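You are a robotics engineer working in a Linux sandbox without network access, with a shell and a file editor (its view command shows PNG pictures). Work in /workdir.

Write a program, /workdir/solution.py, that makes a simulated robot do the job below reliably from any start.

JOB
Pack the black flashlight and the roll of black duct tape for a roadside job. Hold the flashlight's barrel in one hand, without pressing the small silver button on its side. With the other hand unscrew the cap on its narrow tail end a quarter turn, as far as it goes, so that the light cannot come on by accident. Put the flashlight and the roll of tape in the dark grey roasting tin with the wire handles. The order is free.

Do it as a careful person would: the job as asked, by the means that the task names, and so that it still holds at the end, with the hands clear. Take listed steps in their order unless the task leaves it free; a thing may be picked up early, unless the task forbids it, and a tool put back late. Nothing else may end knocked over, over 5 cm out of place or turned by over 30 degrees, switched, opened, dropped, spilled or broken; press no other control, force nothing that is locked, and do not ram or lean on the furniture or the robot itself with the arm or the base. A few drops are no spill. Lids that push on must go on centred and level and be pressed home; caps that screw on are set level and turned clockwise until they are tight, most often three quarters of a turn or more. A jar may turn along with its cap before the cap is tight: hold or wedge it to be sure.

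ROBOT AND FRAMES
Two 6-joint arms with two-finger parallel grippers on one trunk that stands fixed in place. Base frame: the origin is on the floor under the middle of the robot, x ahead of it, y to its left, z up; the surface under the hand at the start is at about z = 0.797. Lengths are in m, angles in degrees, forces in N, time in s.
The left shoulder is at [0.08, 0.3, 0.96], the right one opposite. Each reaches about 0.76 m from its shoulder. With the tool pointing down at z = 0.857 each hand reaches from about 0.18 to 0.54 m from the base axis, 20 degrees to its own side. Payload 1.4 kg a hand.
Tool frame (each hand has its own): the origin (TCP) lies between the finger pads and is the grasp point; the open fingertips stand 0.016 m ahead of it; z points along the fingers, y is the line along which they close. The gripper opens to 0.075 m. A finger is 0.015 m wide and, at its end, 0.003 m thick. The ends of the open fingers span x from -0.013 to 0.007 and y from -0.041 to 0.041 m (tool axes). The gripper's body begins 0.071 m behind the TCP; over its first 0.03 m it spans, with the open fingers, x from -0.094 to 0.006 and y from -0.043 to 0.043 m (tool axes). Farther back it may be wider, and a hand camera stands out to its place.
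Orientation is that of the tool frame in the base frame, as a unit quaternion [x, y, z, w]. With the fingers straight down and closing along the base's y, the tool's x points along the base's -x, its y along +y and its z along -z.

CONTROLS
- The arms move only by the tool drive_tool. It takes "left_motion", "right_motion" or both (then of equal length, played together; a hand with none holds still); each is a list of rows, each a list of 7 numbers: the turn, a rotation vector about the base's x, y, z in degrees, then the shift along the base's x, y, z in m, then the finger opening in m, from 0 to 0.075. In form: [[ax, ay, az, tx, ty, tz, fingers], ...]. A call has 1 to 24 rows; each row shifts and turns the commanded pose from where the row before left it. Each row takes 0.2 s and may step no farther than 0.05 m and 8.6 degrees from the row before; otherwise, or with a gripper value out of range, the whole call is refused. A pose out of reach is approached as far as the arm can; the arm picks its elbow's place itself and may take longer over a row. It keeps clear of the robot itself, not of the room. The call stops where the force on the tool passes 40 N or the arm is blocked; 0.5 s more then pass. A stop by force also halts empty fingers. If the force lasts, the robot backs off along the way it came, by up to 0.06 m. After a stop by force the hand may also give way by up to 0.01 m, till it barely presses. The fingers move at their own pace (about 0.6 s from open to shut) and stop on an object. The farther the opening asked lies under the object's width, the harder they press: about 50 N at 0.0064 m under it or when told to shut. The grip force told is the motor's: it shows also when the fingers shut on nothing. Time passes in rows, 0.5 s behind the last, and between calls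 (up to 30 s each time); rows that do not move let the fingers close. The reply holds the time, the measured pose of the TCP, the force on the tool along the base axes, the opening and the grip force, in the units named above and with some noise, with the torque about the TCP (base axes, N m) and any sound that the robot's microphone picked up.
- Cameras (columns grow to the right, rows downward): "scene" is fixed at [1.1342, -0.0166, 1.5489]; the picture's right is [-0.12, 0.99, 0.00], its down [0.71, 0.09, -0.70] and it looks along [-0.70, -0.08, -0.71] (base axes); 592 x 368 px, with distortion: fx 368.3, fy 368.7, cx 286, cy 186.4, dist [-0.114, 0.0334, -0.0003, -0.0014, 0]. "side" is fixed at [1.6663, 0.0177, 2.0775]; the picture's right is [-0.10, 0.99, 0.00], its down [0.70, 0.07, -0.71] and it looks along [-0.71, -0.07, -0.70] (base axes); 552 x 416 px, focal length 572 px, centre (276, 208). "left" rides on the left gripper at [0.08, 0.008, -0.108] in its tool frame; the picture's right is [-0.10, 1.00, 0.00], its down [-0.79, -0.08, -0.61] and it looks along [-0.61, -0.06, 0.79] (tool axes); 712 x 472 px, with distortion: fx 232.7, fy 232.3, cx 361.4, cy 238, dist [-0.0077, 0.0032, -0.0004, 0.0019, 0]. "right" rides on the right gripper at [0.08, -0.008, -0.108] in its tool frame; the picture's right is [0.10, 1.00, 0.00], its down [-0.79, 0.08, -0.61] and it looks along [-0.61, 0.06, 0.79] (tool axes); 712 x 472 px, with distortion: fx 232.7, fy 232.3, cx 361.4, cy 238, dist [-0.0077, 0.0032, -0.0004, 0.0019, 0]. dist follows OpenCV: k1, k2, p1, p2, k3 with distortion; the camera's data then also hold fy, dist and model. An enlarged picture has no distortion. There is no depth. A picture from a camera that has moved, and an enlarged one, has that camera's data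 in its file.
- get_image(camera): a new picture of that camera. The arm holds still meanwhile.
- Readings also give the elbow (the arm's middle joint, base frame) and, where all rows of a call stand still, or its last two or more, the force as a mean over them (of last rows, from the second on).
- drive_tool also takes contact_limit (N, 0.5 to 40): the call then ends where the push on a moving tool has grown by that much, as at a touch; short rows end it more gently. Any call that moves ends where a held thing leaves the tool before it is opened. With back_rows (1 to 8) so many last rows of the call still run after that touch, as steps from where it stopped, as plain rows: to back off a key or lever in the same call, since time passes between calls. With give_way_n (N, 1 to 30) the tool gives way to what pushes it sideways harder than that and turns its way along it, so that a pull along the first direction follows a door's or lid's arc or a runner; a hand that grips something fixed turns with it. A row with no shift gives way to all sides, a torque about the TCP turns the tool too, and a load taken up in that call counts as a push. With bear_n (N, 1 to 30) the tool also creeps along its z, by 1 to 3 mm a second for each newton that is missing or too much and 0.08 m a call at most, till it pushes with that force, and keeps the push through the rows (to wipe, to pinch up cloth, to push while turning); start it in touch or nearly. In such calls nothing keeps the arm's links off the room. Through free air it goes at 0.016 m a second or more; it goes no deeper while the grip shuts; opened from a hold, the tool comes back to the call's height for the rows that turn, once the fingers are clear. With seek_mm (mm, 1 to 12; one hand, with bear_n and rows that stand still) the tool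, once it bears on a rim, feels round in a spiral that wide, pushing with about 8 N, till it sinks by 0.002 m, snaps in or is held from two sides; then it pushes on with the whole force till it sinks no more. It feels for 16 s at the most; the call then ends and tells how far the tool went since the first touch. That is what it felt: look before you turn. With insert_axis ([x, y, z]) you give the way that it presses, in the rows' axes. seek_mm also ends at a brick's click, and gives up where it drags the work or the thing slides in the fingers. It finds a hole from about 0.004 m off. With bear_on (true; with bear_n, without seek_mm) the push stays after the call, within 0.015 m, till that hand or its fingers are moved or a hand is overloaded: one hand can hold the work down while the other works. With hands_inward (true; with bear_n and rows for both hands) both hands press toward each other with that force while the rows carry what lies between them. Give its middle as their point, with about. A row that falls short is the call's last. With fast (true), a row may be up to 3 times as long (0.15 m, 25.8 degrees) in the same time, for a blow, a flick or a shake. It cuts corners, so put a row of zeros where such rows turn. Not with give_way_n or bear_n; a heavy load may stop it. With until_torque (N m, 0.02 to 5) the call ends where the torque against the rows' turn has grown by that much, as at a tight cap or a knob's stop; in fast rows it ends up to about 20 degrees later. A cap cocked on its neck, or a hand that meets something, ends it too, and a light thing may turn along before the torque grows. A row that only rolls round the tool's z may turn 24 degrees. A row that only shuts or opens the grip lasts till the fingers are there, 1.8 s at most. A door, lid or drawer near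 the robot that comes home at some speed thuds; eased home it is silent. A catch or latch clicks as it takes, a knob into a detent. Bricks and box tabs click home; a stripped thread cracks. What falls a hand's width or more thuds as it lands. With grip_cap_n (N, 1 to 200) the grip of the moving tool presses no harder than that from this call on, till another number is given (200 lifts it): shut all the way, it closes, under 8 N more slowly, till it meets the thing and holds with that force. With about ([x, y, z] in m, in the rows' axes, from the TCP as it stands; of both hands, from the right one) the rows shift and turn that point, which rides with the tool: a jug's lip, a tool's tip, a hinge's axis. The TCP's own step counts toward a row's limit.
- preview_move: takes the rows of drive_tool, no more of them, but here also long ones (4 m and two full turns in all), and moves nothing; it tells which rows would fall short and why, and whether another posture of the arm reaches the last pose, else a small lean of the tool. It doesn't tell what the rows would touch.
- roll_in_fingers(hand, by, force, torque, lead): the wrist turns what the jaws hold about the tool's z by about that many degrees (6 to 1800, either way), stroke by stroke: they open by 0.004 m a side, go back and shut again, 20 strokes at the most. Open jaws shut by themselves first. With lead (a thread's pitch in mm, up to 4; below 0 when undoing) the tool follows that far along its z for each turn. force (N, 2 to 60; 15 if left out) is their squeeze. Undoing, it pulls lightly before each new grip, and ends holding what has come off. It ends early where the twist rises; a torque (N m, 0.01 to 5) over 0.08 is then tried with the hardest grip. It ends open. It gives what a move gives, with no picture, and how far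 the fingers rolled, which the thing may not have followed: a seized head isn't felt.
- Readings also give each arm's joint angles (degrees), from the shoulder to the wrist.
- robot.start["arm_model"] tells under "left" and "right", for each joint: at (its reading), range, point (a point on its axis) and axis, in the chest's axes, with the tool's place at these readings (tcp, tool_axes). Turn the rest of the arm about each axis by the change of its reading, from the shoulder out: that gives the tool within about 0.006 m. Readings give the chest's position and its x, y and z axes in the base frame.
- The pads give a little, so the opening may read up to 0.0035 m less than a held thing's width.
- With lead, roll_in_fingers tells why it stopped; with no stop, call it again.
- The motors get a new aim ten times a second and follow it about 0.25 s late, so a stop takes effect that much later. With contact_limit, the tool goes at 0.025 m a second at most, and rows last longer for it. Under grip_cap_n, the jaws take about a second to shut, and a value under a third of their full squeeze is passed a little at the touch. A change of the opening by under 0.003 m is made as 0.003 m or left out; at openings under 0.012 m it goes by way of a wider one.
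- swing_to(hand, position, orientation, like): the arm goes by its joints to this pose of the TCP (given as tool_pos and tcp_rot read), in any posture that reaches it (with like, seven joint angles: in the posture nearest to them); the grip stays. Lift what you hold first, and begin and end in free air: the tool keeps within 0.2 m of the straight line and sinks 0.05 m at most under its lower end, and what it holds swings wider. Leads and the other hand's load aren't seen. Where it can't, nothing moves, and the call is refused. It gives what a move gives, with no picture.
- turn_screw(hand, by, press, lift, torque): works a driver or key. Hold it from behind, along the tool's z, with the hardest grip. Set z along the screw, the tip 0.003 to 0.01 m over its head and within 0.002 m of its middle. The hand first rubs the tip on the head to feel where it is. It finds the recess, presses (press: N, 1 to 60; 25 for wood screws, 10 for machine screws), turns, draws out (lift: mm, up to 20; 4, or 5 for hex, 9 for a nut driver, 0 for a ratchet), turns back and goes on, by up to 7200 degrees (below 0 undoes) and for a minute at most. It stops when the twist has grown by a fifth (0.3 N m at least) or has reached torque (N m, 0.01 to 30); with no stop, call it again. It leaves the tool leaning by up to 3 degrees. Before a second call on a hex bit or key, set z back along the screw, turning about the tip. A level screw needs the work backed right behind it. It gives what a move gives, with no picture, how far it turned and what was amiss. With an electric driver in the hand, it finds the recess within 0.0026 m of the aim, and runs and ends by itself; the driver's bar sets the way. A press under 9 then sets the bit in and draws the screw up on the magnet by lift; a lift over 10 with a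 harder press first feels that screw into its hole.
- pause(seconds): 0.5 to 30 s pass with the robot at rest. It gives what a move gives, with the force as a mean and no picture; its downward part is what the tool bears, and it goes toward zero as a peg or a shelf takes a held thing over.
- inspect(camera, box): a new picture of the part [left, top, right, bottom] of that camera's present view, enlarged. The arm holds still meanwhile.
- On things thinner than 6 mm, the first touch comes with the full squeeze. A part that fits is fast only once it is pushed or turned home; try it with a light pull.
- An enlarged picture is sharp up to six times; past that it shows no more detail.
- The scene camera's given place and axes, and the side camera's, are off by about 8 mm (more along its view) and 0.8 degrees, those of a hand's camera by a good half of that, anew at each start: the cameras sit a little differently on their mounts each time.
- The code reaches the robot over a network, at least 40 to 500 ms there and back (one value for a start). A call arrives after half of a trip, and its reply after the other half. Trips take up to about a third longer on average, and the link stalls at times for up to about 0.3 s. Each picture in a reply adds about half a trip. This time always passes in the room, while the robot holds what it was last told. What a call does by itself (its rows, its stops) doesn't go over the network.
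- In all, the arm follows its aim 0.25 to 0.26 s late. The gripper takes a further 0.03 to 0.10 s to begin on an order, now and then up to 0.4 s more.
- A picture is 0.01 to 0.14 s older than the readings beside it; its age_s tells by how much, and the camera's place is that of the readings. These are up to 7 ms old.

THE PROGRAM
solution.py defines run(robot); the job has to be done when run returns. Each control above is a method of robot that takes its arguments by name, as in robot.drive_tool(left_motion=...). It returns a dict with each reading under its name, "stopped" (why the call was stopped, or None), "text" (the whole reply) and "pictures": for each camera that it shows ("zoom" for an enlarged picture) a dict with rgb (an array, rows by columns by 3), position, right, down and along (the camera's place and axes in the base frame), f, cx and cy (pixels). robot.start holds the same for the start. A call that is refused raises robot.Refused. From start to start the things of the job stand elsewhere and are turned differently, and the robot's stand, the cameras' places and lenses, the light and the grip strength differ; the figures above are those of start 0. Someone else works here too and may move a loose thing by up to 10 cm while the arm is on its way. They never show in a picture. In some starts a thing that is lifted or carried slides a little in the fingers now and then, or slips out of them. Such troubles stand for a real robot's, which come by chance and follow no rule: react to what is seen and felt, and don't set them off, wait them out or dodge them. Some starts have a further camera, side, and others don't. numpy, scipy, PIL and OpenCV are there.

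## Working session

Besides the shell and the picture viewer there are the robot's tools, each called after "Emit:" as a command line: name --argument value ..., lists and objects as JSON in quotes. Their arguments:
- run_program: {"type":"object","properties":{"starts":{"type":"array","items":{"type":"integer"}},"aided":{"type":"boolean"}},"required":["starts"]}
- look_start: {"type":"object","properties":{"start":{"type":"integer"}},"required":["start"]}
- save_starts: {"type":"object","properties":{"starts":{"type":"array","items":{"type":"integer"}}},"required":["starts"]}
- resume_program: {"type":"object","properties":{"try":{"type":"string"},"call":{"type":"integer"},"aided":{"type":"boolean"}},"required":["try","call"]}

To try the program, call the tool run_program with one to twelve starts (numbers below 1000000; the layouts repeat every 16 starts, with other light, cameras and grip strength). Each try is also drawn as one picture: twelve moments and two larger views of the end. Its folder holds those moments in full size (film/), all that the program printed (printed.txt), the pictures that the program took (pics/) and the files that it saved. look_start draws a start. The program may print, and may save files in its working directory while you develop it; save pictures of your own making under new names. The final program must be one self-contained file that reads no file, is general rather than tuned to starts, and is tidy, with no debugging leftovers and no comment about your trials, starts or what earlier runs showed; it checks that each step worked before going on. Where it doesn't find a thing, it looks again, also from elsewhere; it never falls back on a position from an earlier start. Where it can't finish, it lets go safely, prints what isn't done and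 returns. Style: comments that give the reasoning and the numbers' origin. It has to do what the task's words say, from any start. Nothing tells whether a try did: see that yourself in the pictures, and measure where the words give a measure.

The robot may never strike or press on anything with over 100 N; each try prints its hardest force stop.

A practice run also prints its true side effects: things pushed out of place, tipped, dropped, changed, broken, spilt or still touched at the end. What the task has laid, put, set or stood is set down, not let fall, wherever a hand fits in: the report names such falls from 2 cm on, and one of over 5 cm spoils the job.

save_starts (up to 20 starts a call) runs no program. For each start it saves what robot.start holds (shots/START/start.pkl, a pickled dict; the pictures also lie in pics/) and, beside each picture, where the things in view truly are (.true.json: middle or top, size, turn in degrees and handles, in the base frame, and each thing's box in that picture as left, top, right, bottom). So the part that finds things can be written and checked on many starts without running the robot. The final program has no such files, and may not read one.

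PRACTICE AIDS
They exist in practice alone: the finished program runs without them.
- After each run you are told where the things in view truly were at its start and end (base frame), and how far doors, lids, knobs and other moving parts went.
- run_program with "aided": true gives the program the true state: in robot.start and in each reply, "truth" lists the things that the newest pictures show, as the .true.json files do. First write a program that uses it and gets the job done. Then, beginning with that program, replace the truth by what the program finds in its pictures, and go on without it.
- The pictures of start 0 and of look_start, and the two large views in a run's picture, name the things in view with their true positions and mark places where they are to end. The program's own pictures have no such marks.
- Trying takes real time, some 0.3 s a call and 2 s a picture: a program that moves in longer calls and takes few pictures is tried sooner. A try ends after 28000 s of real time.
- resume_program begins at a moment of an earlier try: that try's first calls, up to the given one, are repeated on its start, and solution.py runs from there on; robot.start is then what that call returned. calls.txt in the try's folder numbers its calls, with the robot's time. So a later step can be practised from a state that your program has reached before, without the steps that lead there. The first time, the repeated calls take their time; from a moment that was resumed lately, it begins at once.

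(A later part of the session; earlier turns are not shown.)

```bash
cd /workdir && cat src/60_job.py
```

```text
# ----------------------------------------------------------------- the job

# How far a thing may lie from where it is expected (m along, degrees about its own axes).
ANYWHERE = [0.05, 0.05, 0.006, 0.5, 0.5, 20]      # in a fixed camera
ROUGHLY = [0.05, 0.05, 0.012, 3, 3, 20]           # in a hand's camera, at the first look
CLOSELY = [0.01, 0.01, 0.008, 2.5, 2.5, 5]        # after a short move of that hand
STRETCHED = [0.03, 0.03, 0.018, 4, 4, 5]          # the same at full reach, where the arm errs most
IN_HAND = {FLASHLIGHT: [0.008, 0.002, 0.002, 1, 4, 3], TAPE: [0.006, 0.003, 0.006, 4, 8, 4]}
FOUND = 0.55          # true fits have a quality of 0.6 to 1, chance fits of about 0.4


class Job:
    def __init__(self, robot):
        self.link = Link(robot)
        self.arms = self.left, self.right = Arm(self.link, "left"), Arm(self.link, "right")
        self.table = Table(self.arms)
        self.pictures = robot.start["pictures"]
        self.bias = {camera: np.zeros(3) for camera in ("scene", "side") if camera in self.pictures}
        self.at_cap, self.rolled, self.unscrewed = False, 0.0, False

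    # ---- seeing

    def prepare(self):
        """Calibrates the cameras and finds the things."""
        unsure = [arm for arm in self.arms if not arm.calibrate(self.pictures[arm.side])]
        views = [arm.view(self.pictures[arm.side]) for arm in self.arms]
        for arm in self.arms:
            self.park(arm)
        for arm in unsure:
            arm.calibrate(self.link.picture(arm.side, (250, 175, 470, 321)))    # round the tips
        self.search_fixed("scene")
        # A fixed camera sees everything shifted alike, by up to 0.04 m. The hands' first
        # pictures are better, so what they show of the same things tells that shift.
        shifts = []
        for view, (thing, pose) in itertools.product(views, self.table.poses.items()):
            if norm(pose.p - view.pose.p) < 0.36:
                seen, quality = view.track(thing, pose, [0.05, 0.05, 0.016, 3, 3, 10], 0.7)
                if quality > 0.65:
                    shifts.append((seen.p - pose.p) * [1, 1, 0])
        if shifts:
            self.bias["scene"] = np.median(shifts, axis=0)
            for thing, pose in list(self.table.poses.items()):
                self.table.note(thing, pose.shifted(self.bias["scene"]))

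    def missing(self):
        return [thing for thing in (TIN, FLASHLIGHT, TAPE) if thing in self.table.doubted
                and all(arm.load is not thing for arm in self.arms)]

    def search_fixed(self, camera):
        for arm in self.arms:
            self.park(arm)
        view = View(self.link.picture(camera))
        for thing in self.missing():
            pose, quality = view.find(thing, ANYWHERE, 0.7)
            if quality > FOUND:
                self.table.note(thing, pose.shifted(self.bias[camera]))

    def search_by_hand(self, arm, y):
        """Looks over the table from above its near edge."""
        place = np.array([0.42, y, TABLE + 0.16])
        self.travel(arm, Pose(place, tool_axes(heading(place - arm.kin.base) / 2, 8)))
        view = self.view(arm)
        for thing in self.missing():
            pose, quality = view.find(thing, ROUGHLY, 0.7)
            if quality > FOUND + 0.1:
                self.table.note(thing, pose)

    def survey(self, hands_first):
        """Looks for what is missing, from one place after another."""
        fixed = [(self.search_fixed, camera) for camera in self.bias]
        hands = [(self.search_by_hand, arm, share * arm.kin.base[1])
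                 for share in (0.5, 1.2) for arm in self.arms]
        for search, *where in hands + fixed if hands_first else fixed + hands:
            if self.missing():
                search(*where)

    def view(self, arm):
        """A view of a hand's camera. It first tells how the load now sits in the fingers,
        which is then masked."""
        view = arm.view()
        if arm.load:
            pose, quality = view.track(arm.load, arm.pose @ arm.held, IN_HAND[arm.load], 0.4)
            if quality > FOUND:
                arm.held = arm.pose.inv() @ pose
            for part in arm.load.parts:
                view.hide((arm.pose @ arm.held)(part), 0.003)
        return view

    def spot(self, view, thing, guess, spread):
        """A thing's pose near the guess or, as someone may have moved it, within 0.1 m of
        that. None if it isn't there."""
        pose, quality = view.track(thing, guess, spread, 0.45)
        if quality < 0.72:
            other, better = view.find(thing, ROUGHLY, 0.55, near=guess.p)
            if better > max(quality + 0.12, FOUND + 0.1):
                return other
        return pose if quality > FOUND else None

    def look(self, arm, thing, guess, spread, view=None):
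        pose = self.spot(view or self.view(arm), thing, guess, spread)
        if pose is None:
            self.table.forget(thing)
            raise Trouble("the %s hand's camera does not show the %s" % (arm.side, thing.name))
        self.table.note(thing, pose)
        return pose

    # ---- moving

    def travel(self, arm, goal):
        """Up, across and down. The other arm is out of the way unless it holds something."""
        for other in self.arms:
            if other is not arm and not other.load:
                self.park(other)
        self.cross(arm, goal)

    def cross(self, arm, goal):
        """A load stays low where nothing is in its way. The tin and the tape are 0.05 m high."""
        for height in (0.04, 0.085) if arm.load else (0.1,):
            stops = [arm.leaned(arm.raised(pose, height)) for pose in (arm.pose, goal)]
            swept = stack(arm.path(*stops))(arm.points())
            if height > 0.05 or self.table.clearance(swept, arm.load).min() > 0.03:
                break
        for stop in stops + [goal]:
            arm.move(stop)

    def park(self, arm):
        """With a load the hand stays low and over the table."""
        goal = arm.aside
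        if arm.load:
            goal = Pose([0.48, 1.3 * arm.kin.base[1], TABLE + 0.12], tool_axes(0, 10))
        if apart(arm.pose, goal) > 0.04:
            self.cross(arm, goal)

    # ---- picking up and laying down

    def pick(self, arm, thing, tool):
        """Takes a thing with the tool at about this pose, unless it turns out to lie elsewhere."""
        seen = self.table.poses[thing]
        grip = seen.inv() @ tool
        self.travel(arm, tool.shifted(0.09 * Z))
        arm.fingers(thing.opening)
        for spread, height in ((ROUGHLY, 0.045), (CLOSELY, 0.014), (CLOSELY, None)):
            expected, seen = seen, self.look(arm, thing, seen, spread)
            if apart(thing.laid(seen) @ grip, thing.laid(expected) @ grip) > 0.03:
                return
            goal = seen @ grip
            if spread is ROUGHLY:
                arm.move(goal.shifted(height * Z), 0.015)
                arm.settle(goal.shifted(height * Z), 0.003)
            elif height:
                arm.sink(goal, -height)
            else:
                # The flashlight is taken with the tips on the table: that is the deepest grip.
                arm.sink(goal, 0.012 if thing is FLASHLIGHT else 0.0)
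        if arm.pose.p[2] > goal.p[2] + 0.011:
            raise Trouble("something keeps the fingers from reaching round the %s" % thing.name)
        arm.fingers(0.0)
        if not thing.widths[0] < arm.width < thing.widths[1]:
            self.table.forget(thing)
            raise Trouble("the fingers did not close on the %s" % thing.name)
        held = arm.pose.inv() @ seen
        # Closing has centred it between the fingers.
        arm.load, arm.held = thing, held.shifted(-Y * held(grip.p)[1])
        self.table.forget(thing)
        arm.move(arm.raised(arm.pose, 0.04), 0.015)
        self.view(arm)

    def lay(self, arm, spots=None):
        """Sets the load down on the best of these spots on the table, or else in the tin."""
        thing, table = arm.load, self.table
        for again in (True, True, False):
            places = spots or table.tin_spots(thing)
            tools, scores = table.placings(arm, thing, places, stack([arm.held.inv()]))
            if scores.max() <= 0:
                raise Trouble("there is no place for the %s" % thing.name)
            tool, tin = tools[scores.argmax(), 0], table.poses[TIN]
            target = tool @ arm.held
            self.travel(arm, tool.shifted(Z * (0.045 if spots else 0.085)))
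            view = self.view(arm)
            if spots:
                break
            target = self.look_in_tin(view, tin, ROUGHLY) @ tin.inv() @ target
            room = table.clearance(thing.laid(target)(thing.foot) + 0.004 * Z, thing)
            if not again or (apart(table.poses[TIN], tin) < 0.02 and room > 0.001):
                break
        goal = target @ arm.held.inv()
        arm.settle(Pose([*goal.p[:2], arm.pose.p[2] - 0.005], goal.R), 0.003)
        if not arm.sink(goal, 0.03) or arm.pose.p[2] > goal.p[2] + 0.018:
            raise Trouble("the %s did not come to rest where it should" % thing.name)
        self.release(arm)

    def release(self, arm):
        """Opens just enough, lifts the hand away and looks where the thing has come to lie."""
        thing, pose = arm.load, arm.pose @ arm.held
        arm.load = None
        arm.fingers(arm.width + 0.016)
        arm.move(arm.pose.shifted(0.09 * Z), 0.02)
        view = self.view(arm)
        self.table.note(thing, pose)
        if thing in self.table.packed:
            self.look_in_tin(view, self.table.poses[TIN], CLOSELY)
        else:
            self.look(arm, thing, thing.laid(pose), ROUGHLY, view)

    def look_in_tin(self, view, guess, spread):
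        """Finds the tin, and then what lies in it. That is black on dark grey, so it is sought
        only where it may have rolled; what doesn't show is taken to lie as it was laid."""
        tin = self.spot(view, TIN, guess, spread)
        if tin is None:
            self.table.forget(TIN)
            raise Trouble("the tin is not where it was")
        self.table.note(TIN, tin)
        tin = tin @ TIN.laid(tin).inv() @ self.table.poses[TIN]
        for thing, inside in list(self.table.packed.items()):
            pose, quality = view.track(thing, tin @ inside, [0.004, 0.01, 0.005, 2, 2, 5], 0.6)
            if quality > FOUND:
                inside = tin.inv() @ pose
                self.table.note(thing, self.table.poses[TIN] @ inside)
        return tin

    def haul(self):
        """The roll of tape lies too far off for a grip. The shut fingers reach into its hole
        and draw it nearer, in short steps, with a look after each."""
        tape = self.table.poses[TAPE]
        arm = min(self.arms, key=lambda arm: norm(tape.p - arm.kin.base))
        self.travel(arm, in_hole(arm, tape).shifted(0.1 * Z - 0.05 * unit(tape.p - arm.kin.base)))
        arm.fingers(0.0)
        tape = self.look(arm, TAPE, tape, STRETCHED)
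        goal = self.table.haul_goal(arm)
        lag = 0.0
        for _ in range(24):
            hook, tip = in_hole(arm, tape), tape.inv()(arm.pose(TIP))
            miss, way, before = hook.p - arm.pose.p, (goal - tape.p) * [1, 1, 0], arm.pose.p[2]
            if tip[2] < -0.003 and norm(tip[:2]) < Tape.HOLE:
                if norm(way) < 0.015:
                    break
                tape = tape.shifted(unit(way) * min(0.04, norm(way)))
                hook = in_hole(arm, tape)
                # The fingers ride on the rim. Over 15 mm of lag there would tip the roll.
                hook = hook.shifted(Z * max(0.0, lag + before - hook.p[2] - 0.015))
                arm.move(hook, 0.012, passes=1)
                lag = max(0.0, lag + arm.pose.p[2] - hook.p[2])
            else:
                # Come down by stages: at this reach the arm's error changes by the centimetre.
                close = norm(miss) < 0.035 and norm(miss[:2]) < 0.012
                arm.move(hook.shifted(Z * (0.0 if close else max(0.025, -miss[2] - 0.03))), 0.015, passes=1)
            tape = self.look(arm, TAPE, tape, STRETCHED)
        else:
            raise Trouble("the tape does not follow the fingers")
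        arm.move(arm.pose.shifted(0.012 * level(heading(tape.p - arm.pose.p))), 0.015, passes=1)
        arm.move(arm.pose.shifted(0.07 * Z), 0.02)

    def fetch(self, thing, serves):
        """Gets a thing into a hand, in a grip that serves what is to follow. Gives that arm."""
        for _ in range(10):
            score, arm, tool, relay = self.table.route(thing, serves)
            if tool and thing is TAPE and score < 0.3 and self.table.poses[TAPE].p[0] > 0.57:
                self.haul()
            elif score <= 0:
                raise Trouble("no hand can take the %s where it has to go" % thing.name)
            elif tool:
                self.pick(arm, thing, tool)
            elif relay:
                self.lay(arm, relay)
            else:
                return arm
        raise Trouble("no good grip on the %s was got" % thing.name)

    # ---- the steps

    def unscrew(self):
        """The left hand holds the barrel, and the right one turns the cap to its stop."""
        holder, turner = self.left, self.right
        self.fetch(FLASHLIGHT, lambda arm, grips: frees_cap(grips) - 2.0 * (arm is turner))
        station, score = self.table.station(holder, turner)
        if score <= 0:
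            raise Trouble("there is no place where both hands reach the flashlight")
        self.travel(holder, station)
        holder.settle(station, 0.004)
        self.view(holder)
        seen = holder.pose @ holder.held
        self.cross(turner, seen @ on_cap(STROKE[1], 0.11))
        self.at_cap = True
        turner.fingers(0.05)
        # The two arms' readings may disagree by 0.03 m, so the first look is a wide one.
        seen, _ = turner.view().track(FLASHLIGHT, seen, [0.02, 0.02, 0.018, 4, 5, 5], 0.6)
        for back in (0.065, 0.03, 0.0):
            seen = self.find_cap(seen)
            turner.move(seen @ on_cap(STROKE[1], back), 0.015)
            turner.settle(seen @ on_cap(STROKE[1], back), 0.003)
        for _ in range(4):
            seen = self.find_cap(seen)
            turner.move(seen @ on_cap(STROKE[0]), passes=1)
            turner.settle(seen @ on_cap(STROKE[0]))
            self.unscrewed = self.twist()
            if self.unscrewed:
                break
        else:
            raise Trouble("the cap's stop was not felt")
        self.leave_cap()
        self.park(turner)
        self.view(holder)

    def find_cap(self, guess):
        """The held flashlight's pose, as the right hand's camera shows it."""
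        view = self.right.view()
        for part in hand_parts(self.left.width):
            view.hide((guess @ self.left.held.inv())(part), 0.002)
        seen, quality = view.track(FLASHLIGHT, guess, [0.008, 0.008, 0.005, 2, 3, 3], 0.45)
        if quality < FOUND or apart(seen @ on_cap(0), guess @ on_cap(0)) > 0.03:
            raise Trouble("the right hand's camera does not show the cap")
        return seen

    def twist(self):
        """One stroke on the cap. True if the cap has come to its stop.

        This cap backs off clockwise, seen from the tail; the other way it sits on its seat.
        With 0.55 of the holding hand's squeeze, the fingers slide on the cap at some 0.25 N m,
        before anything is forced or the barrel rolls. The cap runs at under 0.05 N m."""
        turner = self.right
        turner.fingers(0.0, 0.55 * self.link.reading["left_finger_force"])
        if not 0.021 < turner.width < 0.028:
            raise Trouble("the fingers did not close on the cap")
        rest, felt = STROKE[1] - STROKE[0], False
        while rest > 5 and not felt:
            angle, stopped = turner.roll(rest, until_torque=0.12)
            rest = rest - max(angle, 5) if stopped else 0
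            self.rolled += angle
            felt = stopped and self.rolled > 85
        if felt:
            turner.roll(8)          # the arm gives way by 2 degrees after a stop
        turner.fingers(0.05)
        return felt

    def leave_cap(self):
        self.at_cap = False
        self.right.fingers(0.05)
        self.right.move(self.right.pose @ Pose(-0.07 * Z), 0.02)

    def pack(self, thing):
        """Puts a thing in the tin."""
        def serves(arm, grips):
            return self.table.placings(arm, thing, self.table.tin_spots(thing), grips)[1].max(axis=0)

        self.lay(self.fetch(thing, serves))
        if thing not in self.table.packed:
            raise Trouble("the %s is not in the tin" % thing.name)

    def check(self):
        """A last look from afar, with the hands clear. A thing that shows clearly outside the
        tin counts as not packed."""
        for arm in self.arms:
            self.park(arm)
        view = View(self.link.picture("scene"))
        for thing in (TIN, FLASHLIGHT, TAPE):
            pose, quality = view.find(thing, ANYWHERE, 0.7)
            if quality > FOUND + 0.15:
                self.table.note(thing, pose.shifted(self.bias["scene"]))

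    # ---- the whole

    def undone(self):
        """The steps still to take: what they are for, the thing they need, and how they go."""
        steps = [] if self.unscrewed else [("unscrew the cap", FLASHLIGHT, self.unscrew)]
        return steps + [("put the %s in the tin" % thing.name, thing, lambda thing=thing: self.pack(thing))
                        for thing in (FLASHLIGHT, TAPE) if thing not in self.table.packed]

    def recover(self):
        """Frees the hands of all but their loads. Whatever lies on the table may have moved."""
        if self.at_cap:
            self.leave_cap()
        for arm in self.arms:
            if arm.load and arm.width < arm.load.widths[0] / 2:
                arm.load = None
            if not arm.load and arm.opening == 0 and arm.width > 0.002:
                arm.fingers(min(OPEN, arm.width + 0.016))
        for thing in list(self.table.poses):
            if thing not in self.table.packed:
                self.table.doubted.add(thing)

    def work(self):
        """Takes the steps in turn. After a setback it looks anew and tries again; a step
        that has failed six times is left."""
        setbacks, shaken = {}, False
        while True:
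            steps = [step for step in self.undone() if setbacks.get(step[0], 0) < 6]
            if not steps:
                return
            name, thing, action = steps[0]
            try:
                if shaken:
                    self.recover()
                self.survey(hands_first=setbacks.get(name, 0) % 3 == 2)
                lost = [other for other in self.missing() if other in (thing, TIN)]
                if lost:
                    setbacks[name] = setbacks.get(name, 0) + 2
                    raise Trouble("the %s is nowhere to be seen" % lost[0].name)
                action()
                if not self.undone():
                    self.check()
                shaken = False
            except (Trouble, self.link.robot.Refused) as trouble:
                print("Setback (%s): %s." % (name, trouble))
                setbacks[name], shaken = setbacks.get(name, 0) + 1, True
```

```bash
cd /workdir && cat dev/proxy.py dev/e4.py dev/mk.sh dev/rl.py dev/sub.py dev/lk.py
```

```text
# ======== development only ========
import pickle as _pk, time as _tm, os as _os
np.set_printoptions(precision=4,suppress=True,linewidth=200)
_LOG=open('log.txt','w'); _os.makedirs('looks',exist_ok=True)
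def log(*a): print(*a,file=_LOG,flush=True)
class Proxy:
    def __init__(s,robot):
        s._r=robot; s.start=robot.start; s.Refused=robot.Refused; s.log=[]; s.read=robot.start; s.tag=''; s.n=0; s.fits=[]
        s.truth={t['name']:t for t in robot.start.get('truth',[])}
        s.start0={k:v for k,v in robot.start.items() if k not in('text',)}
    def __getattr__(s,name):
        def call(**k):
            r=getattr(s._r,name)(**k)
            if name!='preview_move': s.n+=1
            for t in r.get('truth',[]): s.truth[t['name']]=t
            if 'left_tool_pos' in r: s.read=r
            rd={a:b for a,b in s.read.items() if a not in('pictures','truth','text','arm_model')}
            if r.get('pictures'):
                s.log.append(dict(n=s.n,tag=s.tag,cam=k.get('camera'),box=k.get('box'),pic=list(r['pictures'].values())[0],truth=dict(s.truth),read=rd))
            elif 'left_tool_pos' in r:
                extra=[l for l in r['text'].splitlines() if not l.startswith(('time','left_','right_','chest','left joints','right joints'))]
                for h in('left','right'):
                    m=k.get(h+'_motion')
                    if m is None and k.get('hand')!=h: continue
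                    t=np.sum(m,0) if m else np.zeros(7); o={a:b for a,b in k.items() if not a.endswith('_motion')}
                    cap=''
                    log(f"  #{s.n} {r['time']:.0f}s {h[0].upper()} {len(m or [])}x d{(t[3:6]*1000).round().astype(int)} r{t[:3].round().astype(int)} ->",(np.array(r[h+'_tool_pos'])*1000).round(1),'q',np.array(r[h+'_joint angles'])[[0,1,3,4,5,6]].round().astype(int),'F',np.array(r[h+'_wrist_force']).round().astype(int),'w',r[h+'_gripper_width'],round(r[h+'_finger_force']),o or '',extra or '',cap)
            return r
        return call
    def save(s): _pk.dump(dict(start=s.start0,log=s.log,fits=s.fits),open('log.pkl','wb'))
_P=[None]
_vi=View.__init__
def _init(self,picture,pose=None):
    _vi(self,picture,pose); self.rgb=picture['rgb']; self.n=_P[0].n; self.im=None
View.__init__=_init
def _wrapv(name):
    f=getattr(View,name)
    def g(self,thing,*a,**k):
        t0=_tm.process_time(); pose,q=f(self,thing,*a,**k)
        txt='%s #%d %s q=%.2f %.1fs'%(name,self.n,thing.name,q,_tm.process_time()-t0)
        _P[0].fits.append(dict(n=self.n,how=name,thing=thing.name,q=q,cam=(self.pose.p,self.pose.R),pose=pose and (pose.p,pose.R),guess=(a[0].p,a[0].R) if name=='track' else None,args=a[1:] if name=='track' else a,covers=getattr(thing,'covers',None),shown=np.packbits(self.shown)))
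        if pose is not None:
            txt+=' p%s h%.0f'%((pose.p*1000).round().astype(int),heading(pose.R[:,0]))
            if name=='track': d=a[0].inv()@pose; txt+=' off%s rot%s'%(((pose.p-a[0].p)*1000).round(1),rotvec(d.R).round(1))
            t=_P[0].truth.get({'flashlight':'flashlight','tape':'duct tape roll','tin':'roasting tin'}[thing.name])
            if t: txt+=' true%s'%(np.array(t['centre'])*1000).round().astype(int)+(' y%.0f'%t['yaw'] if thing is TIN else ' cap%.1f'%_P[0].truth.get('lockout tail cap',{}).get('now',-1) if thing.name=='flashlight' else ' tilt%s'%t.get('tilt',0))
            if self.im is None: self.im=self.rgb.copy()
            m=self.shown==0; im=self.im
            for p in self.trace(thing,pose,0.004)[1]:
                if np.abs(p).max()<3000: cv2.circle(im,tuple(int(round(v)) for v in p*8),7,(0,255,0) if q>0.55 else (255,0,0),-1,cv2.LINE_AA,3)
            im=im.copy(); im[m]=(im[m]*0.8+np.array([30,0,30])).astype(np.uint8)
            cv2.putText(im,'#%d %s %.2f'%(self.n,thing.name,q),(5,20),0,0.6,(255,255,0),2); cv2.imwrite('looks/%03d.jpg'%self.n,im[...,::-1])
        log(' ',txt); return pose,q
    setattr(View,name,g)
_wrapv('track'); _wrapv('find')
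def _wrapj(name):
    f=getattr(Job,name)
    def g(self,*a,**k):
        _P[0].tag=name; log('==',name,*[getattr(x,'name',getattr(x,'side','')) for x in a],'#%d'%_P[0].n); return f(self,*a,**k)
    setattr(Job,name,g)
for _n in('pick','lay','release','haul','unscrew','twist','survey','recover','pack','check'):
    if hasattr(Job,_n): _wrapj(_n)
_rt=Table.route
def _route(self,thing,serves):
    r=_rt(self,thing,serves); log('-- route',thing.name,'%.2f'%r[0],r[1].side,'pick' if r[2] else 'held','relay' if r[3] else 'direct',r[1].load and ('held',(r[1].held.inv().p*1000).round(1),rotvec(r[1].held.inv().R@tool_axes(0).T).round(0))); return r
Table.route=_route
_pr=print
def print(*a): _pr(*a); log('!!',*a)
def run(robot):
    P=_P[0]=Proxy(robot)
    try:
        job=Job(P); job.prepare(); job.work()
        for arm in job.arms: job.park(arm)
        print('undone',[s[0] for s in job.undone()],{t.name:(p.p[:2]*1000).round() for t,p in job.table.packed.items()})
    finally: P.save()
#!/bin/bash
# mk.sh tail.py : the sources, the logging proxy and an experiment
cd /workdir; cat src/*.py dev/proxy.py "$1" > solution.py; python3 -m py_compile solution.py
from lib import *
class Run:
    def __init__(s,name):
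        s.D=load(glob.glob('/workdir/runs/'+name+'*')[0]); s.pics={e['n']:e for e in s.D['log']}
        st=s.D['start']; s.mount={}
        for side in('left','right'):
            v=View(st['pictures'][side]); t,q=v.search(Fingers(),[toolpose(st,side)],0.016,[0.006]*3+[0.6]*3,0.8); s.mount[side]=t.inv()@v.pose
    def view(s,n,hide=True):
        e=s.pics[n]; side=e['cam']; T=toolpose(e['read'],side); v=View(e['pic'],T@s.mount[side]); v.tool=T; v.w=e['read'][side+'_gripper_width']; v.pic=e['pic']; v.truth=e['truth']
        if hide: hide_hand(v,T,v.w)
        return v
    def fit(s,n,thing=None,k=0):
        f=[f for f in s.D['fits'] if f['n']==n and thing in(None,f['thing'])][k]; return Pose(*f['pose']),f['guess'] and Pose(*f['guess']),f
def hide_hand(v,T,w):
    for part in hand_parts(w): v.hide(T(part),0.002)
def lines(im,v,P,up,col):
    px=(v.project(P)+0.5)*up-0.5
    cv2.polylines(im,[np.round(px*8).astype(np.int32)],False,col,1,cv2.LINE_AA,3)
def gam(im,g=0.6): return (255*(im/255.)**g).astype(np.uint8)
def sub(p,*pairs):
    p='/workdir/src/'+p; s=open(p).read()
    for a,b in pairs:
        if isinstance(a,tuple): i=s.index(a[0]); j=s.index(a[1],i) if a[1] else len(s); s=s[:i]+b+s[j:]
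        else: assert s.count(a)==1,(s.count(a),a); s=s.replace(a,b)
    open(p,'w').write(s)
import sys,cv2,glob,numpy as np
# lk.py rundir cols crop(x0,y0,x1,y1|-) n n n ...
d=glob.glob('/workdir/runs/'+sys.argv[1]+'*')[0]; cols=int(sys.argv[2]); crop=None if sys.argv[3]=='-' else list(map(int,sys.argv[3].split(',')))
ims=[]
for n in sys.argv[4:]:
    im=cv2.imread('%s/looks/%03d.jpg'%(d,int(n)))
    if crop: im=im[crop[1]:crop[3],crop[0]:crop[2]].copy(); cv2.putText(im,n,(3,14),0,0.5,(0,255,255),1)
    w=1400//cols; ims.append(cv2.resize(im,(w,int(w*(im.shape[0]/im.shape[1] if crop else 472/712))),interpolation=cv2.INTER_AREA if im.shape[1]>w else cv2.INTER_CUBIC))
while len(ims)%cols: ims.append(ims[0]*0)
cv2.imwrite('/workdir/view/lk.png',np.vstack([np.hstack(ims[i:i+cols]) for i in range(0,len(ims),cols)]))
```

```bash
cd /workdir && dev/mk.sh dev/e4.py && ls runs | tail -5
```

```text
010_start0
011_start0
012_start0
013_start0
014_start0
```

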